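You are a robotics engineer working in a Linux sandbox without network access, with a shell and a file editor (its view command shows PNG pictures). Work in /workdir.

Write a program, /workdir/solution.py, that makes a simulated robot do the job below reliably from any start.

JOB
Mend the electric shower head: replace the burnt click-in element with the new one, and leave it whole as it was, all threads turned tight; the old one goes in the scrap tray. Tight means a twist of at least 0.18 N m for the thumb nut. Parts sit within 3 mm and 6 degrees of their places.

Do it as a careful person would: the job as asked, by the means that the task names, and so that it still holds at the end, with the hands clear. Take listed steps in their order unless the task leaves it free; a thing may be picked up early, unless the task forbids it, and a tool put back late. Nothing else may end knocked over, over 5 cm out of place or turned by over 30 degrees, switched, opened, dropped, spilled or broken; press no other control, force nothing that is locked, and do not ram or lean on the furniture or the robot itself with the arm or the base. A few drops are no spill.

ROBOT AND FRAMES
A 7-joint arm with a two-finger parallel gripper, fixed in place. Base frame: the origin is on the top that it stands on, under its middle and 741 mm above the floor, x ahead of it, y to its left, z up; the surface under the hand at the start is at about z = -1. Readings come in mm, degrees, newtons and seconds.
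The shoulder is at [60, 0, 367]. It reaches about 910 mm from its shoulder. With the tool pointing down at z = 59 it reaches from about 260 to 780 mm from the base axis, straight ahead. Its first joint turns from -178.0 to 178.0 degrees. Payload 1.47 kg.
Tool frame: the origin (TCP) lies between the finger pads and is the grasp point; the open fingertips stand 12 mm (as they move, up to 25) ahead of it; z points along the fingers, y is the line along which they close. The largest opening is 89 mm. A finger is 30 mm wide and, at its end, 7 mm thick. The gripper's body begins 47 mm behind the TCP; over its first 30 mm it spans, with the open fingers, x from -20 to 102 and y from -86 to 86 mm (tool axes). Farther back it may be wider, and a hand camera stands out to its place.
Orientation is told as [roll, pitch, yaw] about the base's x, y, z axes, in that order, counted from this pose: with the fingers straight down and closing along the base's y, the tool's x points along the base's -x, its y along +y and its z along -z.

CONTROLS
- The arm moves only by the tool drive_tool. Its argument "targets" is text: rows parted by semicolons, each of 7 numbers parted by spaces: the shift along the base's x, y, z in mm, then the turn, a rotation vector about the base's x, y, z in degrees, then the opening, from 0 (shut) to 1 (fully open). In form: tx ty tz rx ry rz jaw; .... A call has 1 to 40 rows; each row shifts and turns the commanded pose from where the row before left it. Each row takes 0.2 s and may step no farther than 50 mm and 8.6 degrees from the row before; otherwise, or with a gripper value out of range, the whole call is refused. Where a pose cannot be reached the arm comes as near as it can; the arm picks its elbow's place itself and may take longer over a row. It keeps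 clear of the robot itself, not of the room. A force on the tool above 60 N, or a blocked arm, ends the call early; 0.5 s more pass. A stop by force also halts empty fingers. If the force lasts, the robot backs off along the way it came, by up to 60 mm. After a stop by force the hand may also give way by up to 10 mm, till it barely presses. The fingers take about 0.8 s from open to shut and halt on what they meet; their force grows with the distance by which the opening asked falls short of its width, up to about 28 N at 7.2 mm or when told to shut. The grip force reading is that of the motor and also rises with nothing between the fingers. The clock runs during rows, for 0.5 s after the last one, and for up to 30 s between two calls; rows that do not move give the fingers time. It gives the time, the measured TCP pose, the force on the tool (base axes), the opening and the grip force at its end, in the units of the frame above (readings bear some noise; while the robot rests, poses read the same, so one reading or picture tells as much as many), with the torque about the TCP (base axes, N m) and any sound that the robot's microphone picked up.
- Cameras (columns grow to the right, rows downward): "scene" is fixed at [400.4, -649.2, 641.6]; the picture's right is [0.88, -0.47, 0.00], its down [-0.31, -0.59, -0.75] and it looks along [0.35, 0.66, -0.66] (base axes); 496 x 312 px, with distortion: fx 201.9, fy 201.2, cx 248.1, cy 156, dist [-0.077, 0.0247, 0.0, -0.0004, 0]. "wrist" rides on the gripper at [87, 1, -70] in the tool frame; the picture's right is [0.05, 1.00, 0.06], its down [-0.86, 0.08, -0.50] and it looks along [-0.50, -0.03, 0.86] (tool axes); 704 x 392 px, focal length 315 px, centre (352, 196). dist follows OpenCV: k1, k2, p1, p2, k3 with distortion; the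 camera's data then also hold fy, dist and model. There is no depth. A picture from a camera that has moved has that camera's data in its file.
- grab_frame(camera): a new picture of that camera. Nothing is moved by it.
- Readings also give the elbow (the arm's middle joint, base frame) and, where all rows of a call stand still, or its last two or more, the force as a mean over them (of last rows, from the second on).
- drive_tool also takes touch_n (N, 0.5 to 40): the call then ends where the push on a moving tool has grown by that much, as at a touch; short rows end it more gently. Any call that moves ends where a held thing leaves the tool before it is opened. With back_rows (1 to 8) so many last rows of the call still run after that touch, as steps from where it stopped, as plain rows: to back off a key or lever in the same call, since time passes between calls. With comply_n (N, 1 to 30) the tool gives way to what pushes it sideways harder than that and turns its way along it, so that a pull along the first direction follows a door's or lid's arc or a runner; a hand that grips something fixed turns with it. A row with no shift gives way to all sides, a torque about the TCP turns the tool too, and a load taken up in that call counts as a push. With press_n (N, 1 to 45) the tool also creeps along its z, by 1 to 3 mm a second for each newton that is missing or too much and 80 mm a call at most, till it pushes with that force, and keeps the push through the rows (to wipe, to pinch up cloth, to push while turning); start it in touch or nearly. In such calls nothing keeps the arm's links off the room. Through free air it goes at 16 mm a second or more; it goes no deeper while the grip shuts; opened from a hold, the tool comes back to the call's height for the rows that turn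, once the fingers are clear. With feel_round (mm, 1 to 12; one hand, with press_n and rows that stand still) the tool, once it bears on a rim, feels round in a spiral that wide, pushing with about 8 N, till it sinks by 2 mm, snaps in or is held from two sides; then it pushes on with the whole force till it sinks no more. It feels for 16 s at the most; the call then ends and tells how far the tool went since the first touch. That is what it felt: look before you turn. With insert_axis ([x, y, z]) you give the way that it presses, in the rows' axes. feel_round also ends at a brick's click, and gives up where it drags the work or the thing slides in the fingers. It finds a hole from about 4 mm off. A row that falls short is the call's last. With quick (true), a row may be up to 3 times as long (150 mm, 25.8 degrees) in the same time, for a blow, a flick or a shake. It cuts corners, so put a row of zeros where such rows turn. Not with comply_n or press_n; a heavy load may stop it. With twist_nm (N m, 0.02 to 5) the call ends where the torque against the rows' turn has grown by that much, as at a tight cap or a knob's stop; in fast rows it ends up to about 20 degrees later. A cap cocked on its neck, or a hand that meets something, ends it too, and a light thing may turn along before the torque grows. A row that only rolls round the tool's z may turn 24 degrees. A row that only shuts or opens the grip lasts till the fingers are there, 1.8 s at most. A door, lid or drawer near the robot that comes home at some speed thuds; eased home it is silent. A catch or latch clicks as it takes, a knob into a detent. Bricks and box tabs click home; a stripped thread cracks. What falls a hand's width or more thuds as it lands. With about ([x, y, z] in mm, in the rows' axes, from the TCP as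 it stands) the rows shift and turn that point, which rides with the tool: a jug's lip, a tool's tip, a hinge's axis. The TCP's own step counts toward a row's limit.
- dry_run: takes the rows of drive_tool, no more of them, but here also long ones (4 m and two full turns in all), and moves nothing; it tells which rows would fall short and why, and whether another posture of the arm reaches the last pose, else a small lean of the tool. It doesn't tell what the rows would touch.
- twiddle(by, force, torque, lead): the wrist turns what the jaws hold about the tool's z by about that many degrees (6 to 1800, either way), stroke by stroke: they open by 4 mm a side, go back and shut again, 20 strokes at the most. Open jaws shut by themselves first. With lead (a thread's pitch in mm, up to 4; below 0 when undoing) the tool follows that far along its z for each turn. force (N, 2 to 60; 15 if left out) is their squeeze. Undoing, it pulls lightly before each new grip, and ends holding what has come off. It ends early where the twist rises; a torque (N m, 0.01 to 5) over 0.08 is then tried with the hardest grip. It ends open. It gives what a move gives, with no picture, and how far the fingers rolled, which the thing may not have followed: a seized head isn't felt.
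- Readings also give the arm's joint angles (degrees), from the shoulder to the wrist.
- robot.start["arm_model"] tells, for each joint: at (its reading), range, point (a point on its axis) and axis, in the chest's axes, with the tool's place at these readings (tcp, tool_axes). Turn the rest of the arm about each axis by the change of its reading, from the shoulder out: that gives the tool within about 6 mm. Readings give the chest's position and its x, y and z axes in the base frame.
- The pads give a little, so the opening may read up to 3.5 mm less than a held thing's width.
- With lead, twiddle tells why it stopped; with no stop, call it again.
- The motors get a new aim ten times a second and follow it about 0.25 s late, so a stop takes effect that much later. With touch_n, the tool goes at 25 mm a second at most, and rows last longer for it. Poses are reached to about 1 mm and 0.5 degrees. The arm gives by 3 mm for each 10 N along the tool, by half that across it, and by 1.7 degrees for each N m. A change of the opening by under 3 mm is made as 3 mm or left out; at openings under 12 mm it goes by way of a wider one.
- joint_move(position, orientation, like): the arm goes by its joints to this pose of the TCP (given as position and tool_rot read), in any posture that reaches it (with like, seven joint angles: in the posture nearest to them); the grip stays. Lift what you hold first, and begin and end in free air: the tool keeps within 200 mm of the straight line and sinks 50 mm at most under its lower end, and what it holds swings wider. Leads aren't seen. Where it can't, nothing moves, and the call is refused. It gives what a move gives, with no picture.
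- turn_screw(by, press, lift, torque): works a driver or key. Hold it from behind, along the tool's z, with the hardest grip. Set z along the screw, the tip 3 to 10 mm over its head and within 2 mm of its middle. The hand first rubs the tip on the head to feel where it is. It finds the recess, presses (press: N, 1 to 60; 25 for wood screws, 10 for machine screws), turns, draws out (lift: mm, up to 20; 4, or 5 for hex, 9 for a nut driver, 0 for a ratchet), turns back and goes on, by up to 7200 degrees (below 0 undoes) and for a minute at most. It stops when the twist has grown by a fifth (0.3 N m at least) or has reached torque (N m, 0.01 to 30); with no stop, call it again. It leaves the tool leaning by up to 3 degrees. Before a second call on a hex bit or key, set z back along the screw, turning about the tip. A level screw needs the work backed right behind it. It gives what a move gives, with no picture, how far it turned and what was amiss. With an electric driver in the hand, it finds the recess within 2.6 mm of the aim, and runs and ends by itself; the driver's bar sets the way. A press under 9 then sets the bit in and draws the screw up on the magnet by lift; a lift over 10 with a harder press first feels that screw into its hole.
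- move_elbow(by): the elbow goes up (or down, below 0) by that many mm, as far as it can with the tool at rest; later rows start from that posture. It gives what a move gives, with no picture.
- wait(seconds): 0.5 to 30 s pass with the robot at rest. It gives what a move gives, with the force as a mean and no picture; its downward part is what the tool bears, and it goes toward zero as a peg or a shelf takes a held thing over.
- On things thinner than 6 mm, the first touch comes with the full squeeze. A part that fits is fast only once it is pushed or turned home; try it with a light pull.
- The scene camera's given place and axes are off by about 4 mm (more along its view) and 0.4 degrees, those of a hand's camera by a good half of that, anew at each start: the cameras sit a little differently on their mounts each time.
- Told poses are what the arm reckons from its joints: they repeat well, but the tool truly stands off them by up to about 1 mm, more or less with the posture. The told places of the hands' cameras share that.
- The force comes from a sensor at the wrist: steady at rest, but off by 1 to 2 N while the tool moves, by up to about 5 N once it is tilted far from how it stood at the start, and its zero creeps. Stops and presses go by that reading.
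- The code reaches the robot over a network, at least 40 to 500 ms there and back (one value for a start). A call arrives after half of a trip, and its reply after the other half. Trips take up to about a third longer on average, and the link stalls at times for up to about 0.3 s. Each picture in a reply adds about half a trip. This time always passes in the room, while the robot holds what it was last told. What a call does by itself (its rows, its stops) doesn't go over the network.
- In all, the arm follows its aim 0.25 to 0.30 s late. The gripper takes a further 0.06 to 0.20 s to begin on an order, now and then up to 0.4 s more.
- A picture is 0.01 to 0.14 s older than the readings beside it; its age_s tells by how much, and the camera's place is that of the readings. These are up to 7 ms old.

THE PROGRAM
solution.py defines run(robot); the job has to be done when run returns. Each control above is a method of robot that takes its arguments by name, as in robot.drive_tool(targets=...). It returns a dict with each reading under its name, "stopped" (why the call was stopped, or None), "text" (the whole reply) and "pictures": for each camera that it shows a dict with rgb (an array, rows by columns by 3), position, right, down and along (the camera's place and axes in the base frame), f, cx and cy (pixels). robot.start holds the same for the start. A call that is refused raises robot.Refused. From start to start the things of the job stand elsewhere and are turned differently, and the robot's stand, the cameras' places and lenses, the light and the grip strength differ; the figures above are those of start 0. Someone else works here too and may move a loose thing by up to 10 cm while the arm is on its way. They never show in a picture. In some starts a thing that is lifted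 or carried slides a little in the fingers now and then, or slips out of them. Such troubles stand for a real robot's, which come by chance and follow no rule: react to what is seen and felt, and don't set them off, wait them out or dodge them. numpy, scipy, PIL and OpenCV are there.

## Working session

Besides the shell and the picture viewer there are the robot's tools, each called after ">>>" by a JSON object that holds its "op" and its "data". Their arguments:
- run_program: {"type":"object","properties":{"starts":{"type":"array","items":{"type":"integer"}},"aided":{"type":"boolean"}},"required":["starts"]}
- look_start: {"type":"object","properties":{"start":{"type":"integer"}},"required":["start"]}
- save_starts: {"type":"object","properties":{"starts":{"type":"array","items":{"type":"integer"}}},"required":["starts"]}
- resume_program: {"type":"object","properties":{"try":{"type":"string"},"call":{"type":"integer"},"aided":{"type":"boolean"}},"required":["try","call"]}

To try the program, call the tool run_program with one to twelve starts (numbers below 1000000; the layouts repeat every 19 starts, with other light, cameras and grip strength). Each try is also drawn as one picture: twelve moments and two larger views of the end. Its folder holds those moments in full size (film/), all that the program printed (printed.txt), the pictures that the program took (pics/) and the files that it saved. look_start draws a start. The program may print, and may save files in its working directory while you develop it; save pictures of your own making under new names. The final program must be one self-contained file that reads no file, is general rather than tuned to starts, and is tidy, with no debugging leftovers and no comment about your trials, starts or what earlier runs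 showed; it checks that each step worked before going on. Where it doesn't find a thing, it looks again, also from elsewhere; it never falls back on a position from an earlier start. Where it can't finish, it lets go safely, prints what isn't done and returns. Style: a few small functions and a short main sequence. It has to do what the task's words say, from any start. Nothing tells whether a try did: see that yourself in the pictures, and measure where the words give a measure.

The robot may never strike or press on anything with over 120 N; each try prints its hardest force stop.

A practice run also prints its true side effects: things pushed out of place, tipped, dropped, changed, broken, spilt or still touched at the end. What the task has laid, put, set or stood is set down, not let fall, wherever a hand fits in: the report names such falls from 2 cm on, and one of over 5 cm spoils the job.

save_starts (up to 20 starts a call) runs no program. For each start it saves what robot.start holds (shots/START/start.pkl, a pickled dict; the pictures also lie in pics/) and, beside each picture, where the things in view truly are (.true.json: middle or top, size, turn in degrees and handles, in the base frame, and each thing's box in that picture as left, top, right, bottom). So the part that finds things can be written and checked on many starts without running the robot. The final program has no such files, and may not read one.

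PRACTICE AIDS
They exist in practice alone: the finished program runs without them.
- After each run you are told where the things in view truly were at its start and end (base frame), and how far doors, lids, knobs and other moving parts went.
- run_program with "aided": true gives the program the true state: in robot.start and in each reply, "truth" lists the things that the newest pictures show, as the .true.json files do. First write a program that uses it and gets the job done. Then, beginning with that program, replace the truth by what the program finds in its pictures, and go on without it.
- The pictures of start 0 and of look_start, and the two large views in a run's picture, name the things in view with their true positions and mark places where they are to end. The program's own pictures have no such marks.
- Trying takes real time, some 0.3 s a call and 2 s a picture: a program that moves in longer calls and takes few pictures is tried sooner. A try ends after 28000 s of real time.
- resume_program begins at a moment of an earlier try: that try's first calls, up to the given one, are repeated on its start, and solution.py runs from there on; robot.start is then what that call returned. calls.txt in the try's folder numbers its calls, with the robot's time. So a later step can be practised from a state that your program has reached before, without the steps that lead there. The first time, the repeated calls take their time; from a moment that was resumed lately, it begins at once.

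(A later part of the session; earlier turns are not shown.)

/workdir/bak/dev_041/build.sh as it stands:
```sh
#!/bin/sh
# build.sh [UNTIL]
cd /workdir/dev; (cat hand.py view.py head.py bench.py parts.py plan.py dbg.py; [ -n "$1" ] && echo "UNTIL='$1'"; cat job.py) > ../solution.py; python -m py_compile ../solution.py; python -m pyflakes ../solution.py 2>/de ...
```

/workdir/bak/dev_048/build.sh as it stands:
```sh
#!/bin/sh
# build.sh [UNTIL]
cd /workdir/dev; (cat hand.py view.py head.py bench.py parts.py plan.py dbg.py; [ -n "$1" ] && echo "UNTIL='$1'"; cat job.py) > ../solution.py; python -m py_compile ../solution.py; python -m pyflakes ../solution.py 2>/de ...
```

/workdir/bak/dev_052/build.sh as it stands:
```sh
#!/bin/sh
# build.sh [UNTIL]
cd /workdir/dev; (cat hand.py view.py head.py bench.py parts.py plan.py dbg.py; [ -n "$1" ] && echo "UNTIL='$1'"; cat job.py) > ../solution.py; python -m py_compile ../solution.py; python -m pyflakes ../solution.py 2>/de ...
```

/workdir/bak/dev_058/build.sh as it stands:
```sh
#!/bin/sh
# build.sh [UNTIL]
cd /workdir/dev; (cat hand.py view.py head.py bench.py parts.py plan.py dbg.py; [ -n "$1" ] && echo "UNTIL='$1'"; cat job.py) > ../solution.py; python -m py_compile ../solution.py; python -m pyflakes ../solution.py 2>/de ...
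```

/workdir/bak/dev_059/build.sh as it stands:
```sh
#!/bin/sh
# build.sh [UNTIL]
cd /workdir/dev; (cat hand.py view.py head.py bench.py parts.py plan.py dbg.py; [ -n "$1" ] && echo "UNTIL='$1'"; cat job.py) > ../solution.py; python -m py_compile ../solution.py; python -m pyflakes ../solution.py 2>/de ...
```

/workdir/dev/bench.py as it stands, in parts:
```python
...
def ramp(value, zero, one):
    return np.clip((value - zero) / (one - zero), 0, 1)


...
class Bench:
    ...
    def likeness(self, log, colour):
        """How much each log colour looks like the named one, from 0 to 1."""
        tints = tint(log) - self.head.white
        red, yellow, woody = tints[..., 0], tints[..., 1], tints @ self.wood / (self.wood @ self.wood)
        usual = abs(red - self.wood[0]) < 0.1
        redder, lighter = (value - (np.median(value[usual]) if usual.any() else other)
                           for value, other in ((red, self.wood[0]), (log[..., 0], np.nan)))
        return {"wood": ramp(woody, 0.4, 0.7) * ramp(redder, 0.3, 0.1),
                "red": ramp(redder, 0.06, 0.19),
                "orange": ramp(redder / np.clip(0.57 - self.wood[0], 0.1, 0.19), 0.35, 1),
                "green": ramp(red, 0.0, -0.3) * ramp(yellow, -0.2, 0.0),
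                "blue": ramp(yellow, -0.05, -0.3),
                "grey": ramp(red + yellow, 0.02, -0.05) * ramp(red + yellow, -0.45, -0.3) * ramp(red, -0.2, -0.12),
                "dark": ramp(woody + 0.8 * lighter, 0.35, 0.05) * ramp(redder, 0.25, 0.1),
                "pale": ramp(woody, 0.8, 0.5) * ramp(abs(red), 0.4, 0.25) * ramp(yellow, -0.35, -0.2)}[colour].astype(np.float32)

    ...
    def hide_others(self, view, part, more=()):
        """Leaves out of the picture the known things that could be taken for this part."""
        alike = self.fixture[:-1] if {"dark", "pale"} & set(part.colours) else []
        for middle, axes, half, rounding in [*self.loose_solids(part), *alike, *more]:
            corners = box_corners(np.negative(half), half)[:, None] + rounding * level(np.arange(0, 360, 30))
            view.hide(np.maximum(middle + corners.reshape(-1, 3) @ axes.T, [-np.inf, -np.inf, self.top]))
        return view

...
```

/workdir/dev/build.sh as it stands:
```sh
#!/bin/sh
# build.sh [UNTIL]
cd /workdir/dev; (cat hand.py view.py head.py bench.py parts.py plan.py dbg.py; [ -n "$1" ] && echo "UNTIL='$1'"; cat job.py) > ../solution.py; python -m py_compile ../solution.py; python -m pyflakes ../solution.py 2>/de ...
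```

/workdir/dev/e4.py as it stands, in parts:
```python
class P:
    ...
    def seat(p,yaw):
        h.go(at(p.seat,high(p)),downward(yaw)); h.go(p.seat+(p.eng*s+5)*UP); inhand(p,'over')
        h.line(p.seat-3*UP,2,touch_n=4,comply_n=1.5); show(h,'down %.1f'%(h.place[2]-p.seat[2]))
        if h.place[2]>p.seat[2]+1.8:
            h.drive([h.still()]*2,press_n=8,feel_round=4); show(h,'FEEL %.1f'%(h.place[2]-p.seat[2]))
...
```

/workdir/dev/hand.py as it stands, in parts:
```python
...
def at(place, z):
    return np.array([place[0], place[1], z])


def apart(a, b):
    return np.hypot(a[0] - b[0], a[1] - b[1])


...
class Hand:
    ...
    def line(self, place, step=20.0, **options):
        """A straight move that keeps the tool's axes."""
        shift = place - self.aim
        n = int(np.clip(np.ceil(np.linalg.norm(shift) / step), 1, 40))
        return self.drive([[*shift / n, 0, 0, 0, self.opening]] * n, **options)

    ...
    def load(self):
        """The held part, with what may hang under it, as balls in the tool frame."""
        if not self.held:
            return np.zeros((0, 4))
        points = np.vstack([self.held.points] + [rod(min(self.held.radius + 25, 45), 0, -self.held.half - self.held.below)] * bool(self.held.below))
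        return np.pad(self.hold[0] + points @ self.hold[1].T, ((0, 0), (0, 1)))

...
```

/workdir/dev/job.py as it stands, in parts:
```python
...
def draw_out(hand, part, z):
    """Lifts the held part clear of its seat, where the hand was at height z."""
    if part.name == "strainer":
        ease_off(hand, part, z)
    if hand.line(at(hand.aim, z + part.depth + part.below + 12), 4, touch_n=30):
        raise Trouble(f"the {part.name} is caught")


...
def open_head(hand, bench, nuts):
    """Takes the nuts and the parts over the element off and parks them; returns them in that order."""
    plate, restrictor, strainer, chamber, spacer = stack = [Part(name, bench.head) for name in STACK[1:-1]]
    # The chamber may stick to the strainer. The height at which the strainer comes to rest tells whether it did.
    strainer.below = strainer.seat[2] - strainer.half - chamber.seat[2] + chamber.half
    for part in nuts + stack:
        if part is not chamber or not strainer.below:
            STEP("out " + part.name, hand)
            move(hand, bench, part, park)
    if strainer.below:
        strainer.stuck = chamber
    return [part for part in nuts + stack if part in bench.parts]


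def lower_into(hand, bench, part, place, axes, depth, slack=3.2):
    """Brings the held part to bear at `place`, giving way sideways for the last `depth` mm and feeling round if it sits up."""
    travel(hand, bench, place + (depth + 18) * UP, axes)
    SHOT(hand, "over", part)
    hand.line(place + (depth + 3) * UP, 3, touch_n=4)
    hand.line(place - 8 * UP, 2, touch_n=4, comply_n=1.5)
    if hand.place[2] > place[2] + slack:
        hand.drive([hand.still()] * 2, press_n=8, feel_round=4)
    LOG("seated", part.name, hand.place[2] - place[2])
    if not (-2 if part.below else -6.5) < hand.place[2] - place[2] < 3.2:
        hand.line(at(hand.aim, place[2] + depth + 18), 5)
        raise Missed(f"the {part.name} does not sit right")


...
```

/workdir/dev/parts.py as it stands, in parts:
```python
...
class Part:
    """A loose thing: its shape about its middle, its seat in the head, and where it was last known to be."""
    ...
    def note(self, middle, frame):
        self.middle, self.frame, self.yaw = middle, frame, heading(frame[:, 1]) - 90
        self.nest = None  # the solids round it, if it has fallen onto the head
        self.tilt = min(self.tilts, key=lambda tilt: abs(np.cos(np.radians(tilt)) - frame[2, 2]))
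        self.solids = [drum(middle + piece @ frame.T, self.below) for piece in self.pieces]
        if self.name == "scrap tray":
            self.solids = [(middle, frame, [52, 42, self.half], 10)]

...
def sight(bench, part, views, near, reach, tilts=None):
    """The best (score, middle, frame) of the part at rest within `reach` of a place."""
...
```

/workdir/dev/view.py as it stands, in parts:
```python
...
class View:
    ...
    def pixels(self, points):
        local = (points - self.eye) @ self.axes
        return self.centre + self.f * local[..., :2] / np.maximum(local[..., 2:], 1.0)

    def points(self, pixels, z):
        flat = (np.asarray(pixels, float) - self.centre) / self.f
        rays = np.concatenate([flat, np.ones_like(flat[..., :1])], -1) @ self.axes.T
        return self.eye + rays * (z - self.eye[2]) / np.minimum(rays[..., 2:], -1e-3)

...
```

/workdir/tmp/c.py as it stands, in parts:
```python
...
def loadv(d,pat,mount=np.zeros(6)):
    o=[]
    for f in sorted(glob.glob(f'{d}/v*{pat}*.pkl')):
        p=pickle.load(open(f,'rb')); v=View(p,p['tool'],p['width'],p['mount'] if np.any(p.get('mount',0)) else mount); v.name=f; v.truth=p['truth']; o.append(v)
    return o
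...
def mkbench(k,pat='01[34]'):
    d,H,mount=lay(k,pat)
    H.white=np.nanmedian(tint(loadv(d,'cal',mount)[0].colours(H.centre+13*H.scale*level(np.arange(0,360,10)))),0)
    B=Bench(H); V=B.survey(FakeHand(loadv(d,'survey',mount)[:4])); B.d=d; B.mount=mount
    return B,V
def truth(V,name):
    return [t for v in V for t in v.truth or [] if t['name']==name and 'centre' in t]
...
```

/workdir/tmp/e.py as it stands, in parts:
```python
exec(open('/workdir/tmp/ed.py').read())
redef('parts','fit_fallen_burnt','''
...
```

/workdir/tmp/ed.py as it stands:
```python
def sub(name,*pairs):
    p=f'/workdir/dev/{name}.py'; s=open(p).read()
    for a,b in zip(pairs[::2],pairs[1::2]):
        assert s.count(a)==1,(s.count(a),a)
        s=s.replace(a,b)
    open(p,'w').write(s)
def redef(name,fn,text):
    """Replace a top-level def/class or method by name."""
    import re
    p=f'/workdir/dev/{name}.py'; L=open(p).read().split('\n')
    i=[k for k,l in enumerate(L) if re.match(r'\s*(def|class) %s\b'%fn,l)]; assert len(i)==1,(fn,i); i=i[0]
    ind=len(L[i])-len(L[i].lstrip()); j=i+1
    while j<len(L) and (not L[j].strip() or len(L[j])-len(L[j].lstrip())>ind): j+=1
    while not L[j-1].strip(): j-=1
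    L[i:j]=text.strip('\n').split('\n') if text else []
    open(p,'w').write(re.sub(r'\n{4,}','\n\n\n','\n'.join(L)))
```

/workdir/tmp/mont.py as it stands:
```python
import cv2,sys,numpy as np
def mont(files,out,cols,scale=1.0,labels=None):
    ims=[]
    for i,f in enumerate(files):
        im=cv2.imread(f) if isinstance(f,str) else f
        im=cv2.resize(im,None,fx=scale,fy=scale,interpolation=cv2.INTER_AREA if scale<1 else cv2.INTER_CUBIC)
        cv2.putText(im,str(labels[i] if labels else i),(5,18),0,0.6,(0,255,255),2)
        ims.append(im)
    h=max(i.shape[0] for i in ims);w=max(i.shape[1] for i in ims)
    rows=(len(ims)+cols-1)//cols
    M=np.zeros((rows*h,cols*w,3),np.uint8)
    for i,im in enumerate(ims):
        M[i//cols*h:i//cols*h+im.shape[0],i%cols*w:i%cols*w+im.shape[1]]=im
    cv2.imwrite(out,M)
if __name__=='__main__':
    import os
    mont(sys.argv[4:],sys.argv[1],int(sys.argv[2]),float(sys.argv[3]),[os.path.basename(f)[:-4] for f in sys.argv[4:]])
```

```bash
cd /workdir && cat dev/plan.py dev/dbg.py dev/final.py; cat tmp/s2.sh; cat tmp/t83.py
```

```text
# ---------------------------------------------------------------- planning

def box_balls(low, high, step, radius=0.0):
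    spans = [np.linspace(a + radius, b - radius, int(np.ceil((b - a - 2 * radius) / step)) + 1) for a, b in zip(low, high)]
    return np.array([[*point, radius] for point in product(*spans)])


@lru_cache
def hand_balls(opening):
    """Balls (centre, radius) that fill the fingers, the gripper's body, the camera and the wrist, in the tool frame."""
    fingers = [box_balls(*box, *size) for box, size in zip(finger_boxes(opening), ((6, 0), (8, 2), (14, 4), (16, 4)) * 2)]
    body = [((-24, -56, -135), (30, 56, -45)), ((-58, -28, -135), (0, 28, -74)), ((20, -35, -115), (108, 35, -50))]
    return np.vstack(fingers + [box_balls(*box, 16, 10) for box in body] + [[[0, 0, z, 42] for z in range(-150, -260, -20)]])


def balls_at(place, axes, opening, load=np.zeros((0, 4))):
    """The hand, its load and the near end of the forearm as balls in the base frame."""
    balls = np.vstack([hand_balls(round(opening)), load])
    wrist = place - 247 * axes[:, 2]
    hinge = unit(np.cross(axes[:, 2], at(wrist - SHOULDER, 0)))
    joint = wrist + 76 * np.cross(axes[:, 2], hinge)
    forearm = [joint + a * hinge + b * unit(SHOULDER + 50 * UP - joint) for a, b in product((-40, 0, 40), (0, 45, 90, 135))]
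    return np.vstack([place + balls[:, :3] @ axes.T, forearm]), np.r_[balls[:, 3], [45] * 12]


def room_at(bench, place, axes, opening, but=None, load=np.zeros((0, 4))):
    """How far the hand is from the things on the bench, and from its top."""
    centres, radii = balls_at(place, axes, opening, load)
    return (bench.clearance(centres, but) - radii).min(), (centres[:, 2] - radii).min() - bench.top


def strain(place, axes):
    """How awkward a pose is for the arm; infinite where it is out of reach."""
    wrist = place - 247 * axes[:, 2] - SHOULDER
    along = wrist @ axes[:, 2]
    stretch = np.hypot(along, np.sqrt(wrist @ wrist - along ** 2) - 76)
    inner = np.hypot(wrist[0], wrist[1])
    bearing, _, _, twist, *lean = to_polar(place, axes)
    twist, lean = abs(twist) / 120, np.linalg.norm(lean) / 60
    behind = ramp(bearing + 15 * (twist + lean), 85, 105)
    if stretch > 648 or inner < 205 or twist > 1.15:
        return np.inf
    return twist ** 2 + lean ** 2 + 4 * (twist * lean) ** 2 + ramp(stretch, 590, 640) + ramp(inner, 270, 200) + 2 * behind


def effort(bench, part, place, axes, opening, way=UP):
    """The cost of coming in to this pose from the direction `way`; infinite where it can't be done."""
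    cost = max(strain(place, axes), strain(place + 45 * way, axes))
    for offset in (0 * way, 22 * way, 45 * way, 45 * way + 35 * UP, 45 * way + 70 * UP):
        if cost < np.inf:
            room, height = room_at(bench, place + offset, axes, opening, part)
            cost += np.inf if room < 1 or height < 0.5 else 4 / room * (1 if offset.any() else 2)
    return cost


def tip_depth(axes, width):
    """How far the lowest corner of the fingertips is under the TCP."""
    return 15 * abs(axes[2, 0]) - tip_length(width) * axes[2, 2]


def square_grip(part, middle, twist=0.0):
    """The grip from straight above on a standing part."""
    return Grip(middle + part.grip_height * UP, downward(easy_yaw(middle) + twist), part.width, 1.2 * part.width + 12, UP)


def upright_grips(part):
    """Grips (penalty, place, axes, width, opening) on a standing part; a leaning hand is only for moving it to a better place."""
    for twist, lean in product(range(-105, 106, 15), (0, -20, 20, 40, 55)):
        axes = downward(easy_yaw(part.middle) + twist, lean)
        pinch = part.middle + (part.grip_height - tip_length(part.width) + 11) * UP
        yield (8 if lean else 0), pinch - (tip_length(part.width) - 11) * axes[:, 2], axes, part.width, part.width + 18


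def least_tilt(part, place, axes):
    """How near to upright the part can be put down from this grip."""
    balls = hand_balls(round(part.width))
    for tilt in part.tilts:
        up = turn((tilt - part.tilt) * part.frame[:, 1])[2]
        height = ((place - part.middle - part.points @ part.frame.T) @ up).max() + max(part.drops(tilt))
        if tilt == part.tilt or (height + (balls @ [*up @ axes, -1]).min() > 0.8 and up @ axes[:, 2] < -0.49):
            return tilt


def waist_grips(part, top):
    """Grips across a toppled part, with the pads clear of its wider pieces; those that can raise it come first."""
    waist, tip = part.middle + part.waist * part.frame[:, 2], tip_length(part.width)
    waist[2] = max(waist[2], top + 8.2)
    wider = part.middle + part.points[abs(part.points[:, 1]) > part.width / 2 + 0.7] @ part.frame.T
    for turned, lean, reach in product((0, 180), np.arange(-45, 61, 7.5), ((-10, -8), range(-6, 7, 2), (8, 10))):
        axes, options = downward(part.yaw + turned, -lean if turned else lean), []
        for across, depth in product(reach, (3, 4.5, 6.5, 9, 12)):
            place = waist - axes @ [across, 0, tip - depth]
            x, _, z = ((wider - place) @ axes).T
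            if place[2] - tip_depth(axes, part.width) > top + 1.8 and not ((abs(x) < 16.5) & (z < tip + 1.5)).any():
                tilt = least_tilt(part, place, axes)
                options.append((bool(tilt) + tilt / 30 + 2.5 * (tilt == part.tilt) + 3 / min(depth, 15 - abs(across)), place))
        if options and (lean < 50 or abs(to_polar(waist, axes)[3]) < 20):
            penalty, place = min(options, key=lambda option: option[0])
            for aside in (0, -5, 5, -8, 8):
                yield penalty + (aside / 6) ** 2, place + aside * axes[:, 1], axes, part.width, part.width + 18


def end_grips(part, top):
    """Grips on a toppled part from end to end or from corner to corner, for where its sides are out of reach."""
    points = part.points @ part.frame.T
    for turned, slant in product((90, -90), range(-55, 56, 11)):
        yaw = part.yaw + turned + slant
        across = points @ level(yaw + 90)
        width, ends = np.ptp(across), [points[across > across.max() - 1].mean(0), points[across < across.min() + 1].mean(0)]
        for lean, aside in product(range(-50, 51, 5), (0, -6, 6, -11, 11)):
            axes = downward(yaw, lean)
            pinch = part.middle + at(np.mean(ends, 0), 0) - aside * axes[:, 0]
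            depth = (top + 2 + tip_depth(axes, width) - pinch[2]) / -axes[2, 2]
            spread = abs(at(ends[0] - ends[1], 0) @ axes) / 2
            margin = min(tip_length(width) - depth - spread[2], 15 - abs(aside) - spread[0])
            if margin > 3 and width + 9 < FULL_OPENING:
                yield 5 + part.tilt / 30 + abs(slant) / 12 + 8 / margin, pinch - depth * axes[:, 2], axes, width, width + 9


def face_grips(part):
    """Shallow grips on the upper edges of a toppled part's two end faces."""
    body = part.points[apart(part.points.T, (0, 0)) > part.width / 2 - 1, 2]
    centre = part.middle + (body.min() + body.max()) / 2 * part.frame[:, 2]
    for turned, skew, depth, aside in product((90, -90), (0, -7, 7, -14, 14), (3.5, 5, 6.5), range(-9, 10, 3)):
        axes, width = downward(part.yaw + turned + skew), np.ptp(body) + abs(skew) / 5
        place = centre + axes @ [aside, 0, depth - part.width / 2 - tip_length(width)]
        yield 6 + 90 / depth + aside ** 2 / 6 + abs(skew), place, axes, width, width + 9


def fallen_grips(bench, part):
    """Grips on a part that lies askew on the head: those for its nearest way to rest, tipped along with it."""
    twin, axis = Part(part.name, bench.head), part.frame[:, 2]
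    twin.note(*twin.at_rest(at(part.middle, 0), part.tilt, heading(axis)))
    tipping = turn(swing(twin.frame[:, 2], axis))
    grips = chain(waist_grips(twin, 0), face_grips(twin) if 80 < part.tilt < 100 else ()) if part.tilt else upright_grips(twin)
    for (penalty, place, axes, width, _), roll in product(grips, range(-36, 37, 9) if part.tilt else [0]):
        rolled = turn(roll * axis) @ tipping
        pose = part.middle + rolled @ (place - twin.middle), rolled @ axes
        if strain(*pose) < np.inf and room_at(bench, *pose, width, part)[0] > 0:
            yield from ((penalty / 3 + 28 / spare, *pose, width, width + spare) for spare in (7, 12, 18))


def best_grip(bench, part, failed=()):
    """The easiest Grip on the part where it now rests, unlike the ones that failed; None if there is no room for any."""
    if part.nest:
        grips = fallen_grips(bench, part)
    else:
        grips = chain(waist_grips(part, bench.top), end_grips(part, bench.top)) if part.tilt else upright_grips(part)
    best = np.inf, None
    for penalty, place, axes, width, opening in sorted(grips, key=lambda g: g[0] + strain(*g[1:3])):
        penalty += 2 * sum(apart(place, grip.place) < 15 and np.linalg.norm(axes - grip.axes) < 0.8 for grip in failed)
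        for extra, way in ((0, UP), (0.5, -axes[:, 2])):
            if penalty + extra + strain(place, axes) < best[0]:
                cost = penalty + extra + effort(bench, part, place, axes, opening, way)
                best = min(best, (cost, Grip(place, axes, width, opening, way)), key=lambda b: b[0])
    LOG("grip cost", part.name, best[0])
    return best[1]


def shoves(bench, part):
    """Level pushes (penalty, start, end) through the part's place, along free ways; the more room they lead to, the better."""
    outline = part.points[::3] @ part.frame.T
    size = apart(outline.T, (0, 0)).max()
    for way, length in product(level(bench.head.yaw + np.arange(0, 360, 15)), (10, 35, 70, 110)):
        track = part.middle + np.outer(np.arange(0, length + size + 10, 5), way)
        room, goal = bench.clearance(track[:, None] + 0.8 * outline, part).min(1), at(track[-1], bench.top + 30)
        if room.min() > min(room[0] - 0.5, 8) and bench.covers(goal + 60 * way):
            penalty = length / 60 + sum(min(effort(bench, part, goal, downward(easy_yaw(goal) + a), 60), 4) for a in (-60, 0, 60))
            penalty += max(abs(apart(goal, SHOULDER) - 480) - 200, 0) / 10
            for aside in (0, -5, 5, -10, 10):
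                through = at(part.middle, bench.top) + aside * np.cross(UP, way)
                yield penalty + (aside / 8) ** 2, through - (size + 26) * way, through + length * way


def best_shove(bench, part):
    """The tool's (start, end, axes) for the easiest of those pushes with shut fingertips."""
    bearing, leans = heading(part.middle - SHOULDER), range(-48, 49, 16)
    hands = [from_polar([bearing, 0, 0, *turns])[1] for turns in product(range(-120, 121, 30), leans, leans)]
    tips = [(at(-tip_length(0) * axes[:, 2], tip_depth(axes, 0) + 7 * abs(axes[2, 1]) + 2.5), axes) for axes in hands]
    tips = [(strain(part.middle + offset, axes), offset, axes) for offset, axes in tips]
    for (penalty, start, end), (cost, offset, axes) in sorted(product(shoves(bench, part), tips), key=lambda p: p[0][0] + p[1][0]):
        places = np.linspace(start, end, 7) + offset
        if cost < np.inf and all(room_at(bench, places[i], axes, 0, part)[0] > 2 for i in (3, 1, 6, 2, 4, 5)):
            if effort(bench, None, places[0], axes, 0, -axes[:, 2]) + strain(places[-1], axes) < np.inf:
                LOG("shove cost", penalty, cost)
                return places[0], places[-1], axes
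    raise Trouble(f"the {part.name} lies where the hand can't get at it")


def free_spots(bench, part):
    """Bare places (penalty, place) for the part: before its seat, and the roomier the better. The plate has first choice."""
    spots, bare = bench.grid[::2, ::2].reshape(-1, 3), bench.room[::2, ::2].ravel()
    spare, plate = np.minimum(bare + 10, bench.clearance(spots)) - part.radius, Part("spray plate", bench.head)
    if plate.name not in (other.name for other in bench.parts | {part}):
        spare = np.minimum(spare, apart(spots.T, next(free_spots(bench, plate))[1]) - plate.radius - part.radius)
    penalty = (apart(spots.T, part.seat - 50 * bench.head.axes[:, 1]) / 100 + 3 * ramp(abs(apart(spots.T, SHOULDER) - 450), 150, 250)
               + 3 * ramp(spare, 45, 10) + 2 * ramp(bench.clearance(spots + 110 * UP), 110, 60) + np.where(spare > 12, 0, np.inf))
    for _ in range(12):
        spot = spots[penalty.argmin()]
        grips = (square_grip(part, spot + part.half * UP, twist) for twist in range(-90, 91, 30))
        if any(effort(bench, part, grip.place, grip.axes, part.width + 18) < 6 for grip in grips):
            yield penalty.min(), spot
        penalty[apart(spots.T, spot) < 50] = np.inf


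def clearing(bench, part):
    """A place to lay the part down, tilted toward the robot, with room for the grips that raise it."""
    def cost(spot):
        turned = turn(heading(spot - SHOULDER) * UP)
        raising = (effort(bench, part, spot + turned @ (place - ahead), turned @ axes, opening) for _, place, axes, _, opening in grips)
        laying = effort(bench, part, spot + 32 * UP, downward(easy_yaw(spot)), part.width + 18)
        return laying + min(20, *raising) + apart(spot, part.middle) / 500

    twin, ahead, spots = Part(part.name, bench.head), 600 * level(0), bench.grid[::4, ::4]
    twin.note(*twin.at_rest(ahead, part.tilt, 180))
    grips = sorted(waist_grips(twin, 0), key=lambda grip: grip[0] + strain(*grip[1:3]))[:4]
    return min(spots[np.minimum(bench.room[::4, ::4], bench.clearance(spots, part)) > part.half + 18], key=cost)


def best_drop(hand, bench, rests):
    """Of these (penalty, (middle, frame)) for the held part, the tool pose for the easiest."""
    best = np.inf, None
    poses = [(penalty, hand.pose_for(*rest)) for penalty, rest in rests]
    for penalty, pose in sorted(poses, key=lambda p: p[0] + strain(*p[1])):
        if penalty + strain(*pose) < best[0]:
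            best = min(best, (penalty + effort(bench, hand.held, *pose, hand.width + 16), pose), key=lambda b: b[0])
    LOG("drop cost", hand.held.name, best[0])
    if best[1] is None:
        raise Trouble(f"there is no way to put the {hand.held.name} down")
    return best[1]


def rests_for(bench, part):
    """Standing at a free place; or else, for a toppled part, in the open and tilted toward the robot."""
    for (penalty, spot), yaw, gap in product(free_spots(bench, part), range(0, 360, 15), part.drops(0)):
        yield penalty + gap, part.at_rest(spot + (gap - part.below) * UP, 0, yaw)
    spot = clearing(bench, part) if part.tilt else None
    for tilt in part.tilts[1:part.tilts.index(part.tilt) + 1]:
        for yaw, gap in product(range(-180, 180, 10), part.drops(tilt)):
            yield 12 + tilt / 3 + abs(yaw) / 25 + gap / 3, part.at_rest(spot + gap * UP, tilt, easy_yaw(spot) + yaw)


def legs(start, end):
    """Poses that split a way into pieces short enough for joint moves."""
    change = to_polar(*end) - to_polar(*start)
    return arc(start, end, 1 + int(max(abs(change[0]) / 70, np.linalg.norm(change[4:]) / 45)))


def joint_path(hand, start, end):
    """The poses that the tool passes in those joint moves."""
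    joints = hand.arm.posture(*start, like=hand.joints)
    for leg in legs(start, end):
        for joints in np.linspace(joints, hand.arm.posture(*leg), 16):
            yield hand.arm.pose(joints)


def lowest_clear(floor, is_clear):
    """The lowest height from `floor` up that passes the test."""
    for z in np.arange(min(floor, 400), 420, 10):
        if is_clear(z):
            return z
    raise Blocked("there is no clear way for the hand")


def carry(hand, bench, place, axes):
    """Takes the held part to this pose, as low over the bench as the things on it allow."""
    def clear_height(spot, turned):
        return lowest_clear(floor, lambda z: min(room_at(bench, at(spot, z), turned, hand.width, load=hand.load())) > 22)

    start, floor = (hand.aim, hand.aim_axes), min(hand.aim[2], place[2])
    poses = [start] + arc(start, (place, axes), len(steps(start, (at(place, hand.aim[2]), axes), 14)))
    needed = ndimage.maximum_filter([hand.aim[2], *(clear_height(*pose) for pose in poses), place[2]], 3)[1:-1]
    heights = [max(needed - 14 * abs(np.arange(len(poses)) - index)) for index in range(len(poses))]
    hand.go(place, axes, via=[(at(spot, z), turned) for (spot, turned), z in zip(poses, heights)])


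def go_empty(hand, bench, place, axes, opening):
    """Takes the empty hand to this pose: up, across by its joints, and down while it opens."""
    def ends(z):
        return (at(hand.aim, max(z, hand.aim[2])), hand.aim_axes), (at(place, max(z, place[2])), axes)

    def is_clear(z):
        poses = chain(ends(z), arc(*ends(z), 24), joint_path(hand, *ends(z)))
        return all(min(room_at(bench, *pose, max(hand.width, opening))) > 14 for pose in poses)

    start, end = ends(lowest_clear(min(hand.aim[2], place[2]), is_clear))
    if start[0][2] > hand.aim[2] + 1:
        hand.go(*start)
    for leg in legs(start, end):
        hand.jump(*leg)
    if np.linalg.norm(hand.aim - place) > 1 or opening != hand.opening:
        hand.go(place, axes, opening)


def travel(hand, bench, place, axes, opening=FULL_OPENING):
    """Goes to this pose clear of everything; where the direct way is blocked, by one nearer to the robot."""
    go = carry if hand.held else partial(go_empty, opening=opening)
    try:
        go(hand, bench, place, axes)
    except Blocked:
        midway = (heading(hand.aim - SHOULDER) + heading(place - SHOULDER)) / 2
        go(hand, bench, *from_polar([midway, 310, 200, 0, 0, 0]))
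        go(hand, bench, place, axes)

import pickle, sys, time as _time
np.set_printoptions(suppress=True,precision=2,linewidth=170)
sys.stdout=open('log.txt','w',1)
def LOG(*a): print(*[round(float(v),2) if isinstance(v,(float,np.floating)) else v for v in a])
NPIC=[0]; LAST=[None]; UNTIL=None
def MOVED(h,rows,o):
    r=h.now; q=to_polar(h.place,h.axes); st=r['stopped'] or ''
    for k,v in (('force on the tool changed','TOUCH'),('torque grew','TWIST'),('it sank','SANK')):
        if k in st: st=v+st[14:17]
    print('  m t',r['time'],'n',len(rows),','.join('%s=%s'%(k[:5],v) for k,v in o.items()),'p',*r['position'],'d',*(h.place-h.aim).round(1),'tw %.0f ln %.0f'%(q[3],np.hypot(*q[4:])),'F',*r['wrist_force'],'Tz',r['wrist_torque'][2],'w',r['width'],'j',*map(round,r['joint angles']),st[:200] or (r['text'][r['text'].index('out of reach'):][:130].replace(chr(10),' ') if 'out of reach' in r['text'] else ''),r.get('heard',''))
def SAVE(h,r,tag,mount=None):
    p=dict(r['pictures']['wrist']); p['tool']=(h.place,h.axes); p['width']=h.width; p['truth']=LAST[0]=r.get('truth'); p['mount']=np.zeros(6) if mount is None else mount; p['hold']=h.hold if h.held else None
    NPIC[0]+=1
    pickle.dump(p,open('v%03d_%s.pkl'%(NPIC[0],tag.replace(' ','_')),'wb'))
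def TRUE(part,near):
    ts=[t for t in LAST[0] or [] if part.name.split()[0] in t['name'] and 'centre' in t]
    return min(ts,key=lambda t:apart(t['centre'],near)) if ts else None
def SEEN(part,score,middle,frame):
    t=TRUE(part,middle)
    print('SEEN',NPIC[0],part.name,'%.2f'%score,middle,'tilt %.0f way %.0f'%(np.degrees(np.arccos(np.clip(frame[2,2],-1,1))),heading(frame[:,2])),'from last %.1f'%apart(middle,part.middle),*(('err',middle-t['centre'],'yaw',t['yaw'],'tilt',t['tilt']) if t else ()))
def SHOT(h,tag,part):
    h.view(tag+' '+part.name); m=h.place+h.axes@h.hold[0] if h.held else part.seat if tag in('seated','tight','snug') else part.middle; t=TRUE(part,m)
    print('SHOT',NPIC[0],tag,part.name,*(('true-thought',t['centre']-m,'yaw',t['yaw'],'tilt',t['tilt']) if t else ()))
def FITS(part,fits,views):
    if len(views)>1:
        d={}
        for s,m,f in fits: t=round(np.degrees(np.arccos(np.clip(f[2,2],-1,1)))); d[t]=max(d.get(t,0),round(float(s),3))
        print('fits',d)
def KEEP(H,h): pickle.dump((H.centre,H.yaw,H.scale,h.mount),open('head.pkl','wb')); print('HEAD',H.centre,H.yaw,H.scale)
def STEP(name,h):
    print('STEP',name,h.now['time'])
    if name==UNTIL: raise KeyError('until')
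def safely(f):
    def g(robot):
        try: f(robot)
        except Exception:
            import traceback; traceback.print_exc(file=sys.stdout)
    return g
"""Builds the tidy solution.py: no hooks, no dbg."""
import re, subprocess
DOC = '''"""Mends an electric shower head: swaps its burnt click-in element for the new one.

The hand camera finds the head by its spray holes, and the loose parts by colour and outline. The nuts and the
inner parts are parked on the bench, the elements are changed, and all goes back in the reverse order. Each part
is looked for anew before it is taken, so one that was moved or that slipped is found, stood up and used again.
Lengths are in mm, angles in degrees, forces in N; places are in the base frame unless said otherwise.
"""
'''
src = "".join(open(f"/workdir/dev/{m}.py").read() for m in "hand view head bench parts plan job".split())
out = []
for line in src.split("\n"):
    s = line.strip()
    if re.match(r"(LOG|SAVE|MOVED|SEEN|SHOT|FITS|KEEP|STEP)\(", s) or s == "@safely":
        continue
    line = re.sub(r"return SHOT\(.*\)$", "return", line)
    line = re.sub(r'hand\.view\("[^"]*"( \+ part\.name)?\)', "hand.view()", line)
    line = line.replace('def view(self, tag=""):', "def view(self):")
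    out.append(line)
text = DOC + "\n".join(out)
assert not re.search(r"\b(LOG|SAVE|MOVED|SEEN|SHOT|FITS|KEEP|STEP)\b", text)
open("/workdir/solution.py", "w").write(text)
subprocess.run("cd /workdir; python -m py_compile solution.py; python -m pyflakes solution.py; wc -l solution.py; awk 'length>130' solution.py | wc -l", shell=True)
cd /workdir; tmp/sum.sh $1 "Trying|Stopped|Error|^knocks|REFUSED" 70 | sed 's/Trying again: the //; s/part slipped out of the fingers/SLIP/' | uniq -c | tr '\n' ';' | sed 's/  */ /g; s/1 ==/\n/g; s/; 1 /; /g'; echo; bash tmp/slips.sh $1
# collect crops: standing new element views w/ truth
exec(open('/workdir/tmp/c.py').read())
LOG=lambda *a: None
rows=[]
for run in ('039','040','041','045','053','054','059'):
  for d in sorted(glob.glob(f'/workdir/runs/{run}_start*')):
    k=int(d.split('start')[1]); B,V=mkbench(k,run); P=Part('new element',B.head); s=B.head.scale
    for v in loadv(d,'look_new',B.mount):
        t=truth([v],'new element')
        if not t or t[0]['tilt']>3: continue
        m=np.array(t[0]['centre'],float); sc,m,f=sight(B,P,[v],m,4,[0])
        top=m+(42*s-P.half)*UP+7.8*s*level(heading(v.eye-m)+np.arange(-120,121,10))
        fl=m+(11*s-P.half)*UP+13*s*level(heading(v.eye-m)+np.arange(-60,61,10))
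        bg=at(m,B.top)+55*level(np.arange(0,360,5))
        c=lambda p: np.nanmedian(v.colours(p),0)
        g=lambda p: np.r_[tint(c(p))-tint(c(bg)),c(p)[0]-c(bg)[0]]
        rows.append((sc,run,k,B.wood.round(2),g(top),g(fl),np.nanstd(tint(v.colours(bg)),0))); break
for r in sorted(rows,key=lambda r:r[0])[:22]: print('%.2f'%r[0],*r[1:])
print(len(rows),np.percentile([r[0] for r in rows],[10,25,50,75]))
```

```bash
cd /workdir && python - <<'E'
exec(open('/workdir/tmp/ed.py').read())
sub('job','''    # The chamber may stick to the strainer. The height at which the strainer comes to rest tells whether it did.
    strainer.below = strainer.seat[2] - strainer.half - chamber.seat[2] + chamber.half
''','',
'''    if part.name == "strainer":
        ease_off''','''    if part.name == "strainer" and not part.below:
        ease_off''',
'''        hand.line(at(hand.aim, place[2] + depth + 18), 5)
''','''        draw_out(hand, part, max(hand.place[2], place[2]))
''')
sub('bench','''        redder, lighter = (value - (np.median(value[usual]) if usual.any() else other)
                           for value, other in ((red, self.wood[0]), (log[..., 0], np.nan)))
''','''        redder, yellower, lighter = (value - (np.median(value[usual]) if usual.any() else other)
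                                     for value, other in zip((red, yellow, log[..., 0]), (*self.wood, np.nan)))
''',
'''ramp(redder / np.clip(0.57 - self.wood[0], 0.1, 0.19), 0.35, 1)''','''ramp((redder + 0.15 * np.maximum(yellower, 0)) / np.clip(0.57 - self.wood[0], 0.1, 0.19), 0.35, 1)''')
E
cat tmp/c.py | head -30; time python tmp/t83.py
```

```text
import sys,json,glob,pickle,os,time,warnings
warnings.simplefilter('ignore')
sys.path.insert(0,'/workdir/tmp')
from mont import mont
for m in ('hand','view','head','bench','parts','plan'):
    if os.path.exists(f'/workdir/dev/{m}.py'): exec(compile(open(f'/workdir/dev/{m}.py').read(),f'/workdir/dev/{m}.py','exec'))
LOG=print; FITS=lambda *a: None
np.set_printoptions(suppress=True,precision=2,linewidth=170)
def loadv(d,pat,mount=np.zeros(6)):
    o=[]
    for f in sorted(glob.glob(f'{d}/v*{pat}*.pkl')):
        p=pickle.load(open(f,'rb')); v=View(p,p['tool'],p['width'],p['mount'] if np.any(p.get('mount',0)) else mount); v.name=f; v.truth=p['truth']; o.append(v)
    return o
def rundir(n): return glob.glob(f'/workdir/runs/{n:03d}_*')[0]
def tobgr(log): return (np.exp(np.nan_to_num(log))-12).clip(0,255).astype(np.uint8)[:,:,::-1].copy()
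def lay(k,pat='01[34]'):
    d=sorted(glob.glob(f'/workdir/runs/{pat}_start{k}'))[-1]
    c,yaw,s,mount=pickle.load(open(d+'/head.pkl','rb'))[:4]
    return d,Head(c,yaw,s),mount
class FakeHand:
    def __init__(s,V): s.V=list(V)
    def go(s,*a): pass
    def overhead(s,*a): return (0,0)
    def view(s,t): s.V=s.V[1:]+s.V[:1]; return s.V[-1]
def mkbench(k,pat='01[34]'):
    d,H,mount=lay(k,pat)
    H.white=np.nanmedian(tint(loadv(d,'cal',mount)[0].colours(H.centre+13*H.scale*level(np.arange(0,360,10)))),0)
    B=Bench(H); V=B.survey(FakeHand(loadv(d,'survey',mount)[:4])); B.d=d; B.mount=mount
    return B,V
def truth(V,name):
0.91 059 168 [0.45 0.35] [ 0.05  0.38 -0.09] [ 0.01  0.19 -0.27] [0.04 0.08]
0.94 039 22 [0.14 0.67] [0.48 0.08 0.16] [ 0.45 -0.05 -0.08] [0.13 0.09]
0.94 040 37 [0.47 0.35] [0.1  0.04 0.04] [ 0.07 -0.08 -0.15] [0.04 0.07]
0.94 053 136 [0.31 0.29] [0.24 0.58 0.02] [ 0.25  0.55 -0.3 ] [0.08 0.17]
0.94 059 166 [0.17 0.65] [ 0.53 -0.05  0.19] [ 0.54 -0.06  0.07] [0.01 0.11]
0.94 054 155 [0.43 0.27] [0.28 0.16 0.01] [ 0.26  0.17 -0.06] [0.07 0.08]
0.95 053 140 [0.43 0.19] [ 0.17  0.47 -0.02] [ 0.14  0.31 -0.25] [0.04 0.04]
0.95 040 102 [0.25 0.32] [ 0.39 -0.11 -0.05] [ 0.36 -0.06 -0.24] [0.03 0.09]
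0.95 054 146 [0.23 1.24] [ 0.36 -0.65  0.06] [ 0.39 -0.37 -0.31] [0.02 0.37]
0.96 059 159 [0.39 0.71] [ 0.22 -0.13  0.08] [ 0.2  -0.22 -0.14] [0.03 0.14]
0.96 041 117 [0.33 0.6 ] [ 0.25 -0.07  0.09] [ 0.29 -0.06 -0.14] [0.08 0.12]
0.96 054 154 [0.41 0.79] [0.28 0.04 0.04] [ 0.3   0.1  -0.23] [0.05 0.24]
0.96 059 162 [0.15 0.62] [ 0.37 -0.13 -0.  ] [ 0.37 -0.15 -0.19] [0.01 0.15]
0.96 040 33 [0.22 1.5 ] [ 0.51 -1.04 -0.05] [ 0.46 -1.21 -0.24] [0.02 0.43]
0.96 039 33 [0.22 1.49] [ 0.51 -1.01 -0.05] [ 0.45 -1.23 -0.26] [0.02 0.42]
0.96 053 141 [0.35 0.23] [0.29 0.48 0.15] [ 0.26  0.35 -0.01] [0.01 0.04]
0.96 054 153 [0.34 0.22] [0.32 0.12 0.18] [ 0.31  0.06 -0.09] [0.04 0.04]
0.96 045 132 [0.35 0.45] [0.22 0.15 0.2 ] [0.19 0.01 0.04] [0.03 0.07]
0.96 041 114 [0.38 0.74] [ 0.38 -0.3   0.28] [ 0.32 -0.45  0.07] [0.02 0.16]
0.97 040 108 [0.21 1.09] [ 0.39 -0.94 -0.01] [ 0.4  -0.93 -0.41] [0.02 0.28]
0.97 041 110 [0.26 0.71] [ 0.5  -0.13  0.21] [ 0.42 -0.39  0.02] [0.02 0.09]
0.97 041 119 [0.43 0.39] [ 0.25 -0.26 -0.05] [ 0.23 -0.37 -0.27] [0.04 0.09]
79 [0.95 0.97 0.97 0.98]
real	0m9.303s
user	0m7.513s
sys	0m1.578s
```

```bash
cd /workdir && cat > tmp/t84.py <<'E'
exec(open('/workdir/tmp/c.py').read())
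LOG=lambda *a: None
rows=[]
for run in ('039','040','041','045','053','054','059'):
  for d in sorted(glob.glob(f'/workdir/runs/{run}_start*')):
    k=int(d.split('start')[1]); B,V=mkbench(k,run)
    o=[]
    for name in ('scrap tray','new element'):
        P=Part(name,B.head)
        fits=[sight(B,P,[B.hide_others(v,P)],v.points(v.centre,B.top),300) for v in V]
        sc,m,f=max(fits,key=lambda f:f[0]); P.note(m,f); B.parts.add(P)
        t=truth(V,name); o+= [sc, apart(m,t[0]['centre']) if t else -1]
    rows.append((*o,run,k,B.wood.round(2)))
for r in sorted(rows,key=lambda r:r[2])[:8]: print('%.2f %.1f  %.2f %.1f'%r[:4],*r[4:])
print('far')
for r in rows:
    if r[1]>12 or r[3]>12: print('%.2f %.1f  %.2f %.1f'%r[:4],*r[4:])
E
time python tmp/t84.py
```

```text
Still running in the background as job /tmp/bash_jobs.1000/1d463e02e7a3 (pid 19113).
```

```bash
cat /tmp/bash_jobs.1000/1d463e02e7a3/stdout /tmp/bash_jobs.1000/1d463e02e7a3/stderr; cd /workdir; sh dev/build.sh
```

```text
0.97 1.0  0.70 2.7 053 140 [0.43 0.19]
0.99 1.5  0.77 0.8 053 134 [0.51 0.25]
0.98 1.4  0.77 1.6 053 137 [0.4  0.37]
0.97 2.7  0.77 0.5 059 159 [0.39 0.71]
0.97 1.3  0.77 1.8 041 114 [0.38 0.74]
0.94 2.9  0.78 0.2 054 152 [0.46 0.16]
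0.99 0.6  0.78 0.6 039 23 [0.22 0.53]
0.98 0.9  0.79 0.5 045 121 [0.38 0.38]
far
0.99 4.3  0.82 14.7 039 20 [0.2  0.72]
0.98 0.3  0.83 240.4 040 107 [0.47 0.29]
0.99 0.7  0.82 15.6 041 118 [0.18 0.83]
0.95 1.5  0.83 19.2 045 126 [0.39 0.14]
0.98 1.2  0.89 20.0 053 135 [0.16 0.55]
0.99 1.7  0.92 20.3 054 145 [0.17 0.8 ]
0.99 2.3  0.87 23.4 054 147 [0.22 1.26]
0.57 1.5  0.87 527.7 059 168 [0.45 0.35]

real	18m5.483s
user	20m32.159s
sys	0m11.631s
1611 ../solution.py
```

```bash
cd /workdir && cat > tmp/t85.py <<'E'
exec(open('/workdir/tmp/c.py').read())
LOG=lambda *a: None
ims=[]
for run,k in (('040',107),('059',168)):
    B,V=mkbench(k,run)
    for name in ('scrap tray','new element'):
        P=Part(name,B.head)
        fits=[sight(B,P,[B.hide_others(v,P)],v.points(v.centre,B.top),300) for v in V]
        t=truth(V,name)
        print(k,name,t[0]['centre'],t[0]['tilt'],[(round(float(f[0]),2),f[1].round(),round(f[2][2,2],1)) for f in fits])
        i=max(range(4),key=lambda i:fits[i][0]); sc,m,f=fits[i]; P.note(m,f); B.parts.add(P)
    v=loadv(B.d,'survey',B.mount)[i]; p=pickle.load(open(v.name,'rb')); im=p['rgb'][:,:,::-1].copy()
    cv2.circle(im,tuple(int(x) for x in v.pixels(m)),18,(0,255,0),1); ims.append(im)
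cv2.imwrite('tmp/o.png',np.vstack(ims))
E
python tmp/t85.py
```

```text
107 scrap tray [199.0, 218.0, 5.0] 0 [(0.63, array([197., 221.,   4.]), np.float64(1.0)), (0.98, array([199., 218.,   4.]), np.float64(1.0)), (0.04, array([320., 122.,   4.]), np.float64(1.0)), (0.0, array([577., 368.,   4.]), np.float64(1.0))]
107 new element [353.0, 93.0, 4.0] 94 [(0.78, array([352.,  99.,   3.]), np.float64(-0.1)), (0.83, array([180., -74.,  13.]), np.float64(0.8)), (0.83, array([353.,  94.,   3.]), np.float64(-0.1)), (0.19, array([522., 381.,  13.]), np.float64(0.8))]
168 scrap tray [342.0, 86.0, 11.0] 0 [(0.57, array([343.,  87.,  12.]), np.float64(1.0)), (0.29, array([338.,  84.,  12.]), np.float64(1.0)), (0.03, array([717.,  49.,  12.]), np.float64(1.0)), (0.03, array([715.,  77.,  12.]), np.float64(1.0))]
168 new element [689.0, 59.0, 11.0] 94 [(0.87, array([166., -13.,  22.]), np.float64(0.8)), (0.02, array([163.,  54.,  22.]), np.float64(0.8)), (0.76, array([688.,  58.,  12.]), np.float64(-0.1)), (0.73, array([690.,  60.,  12.]), np.float64(-0.1))]
```

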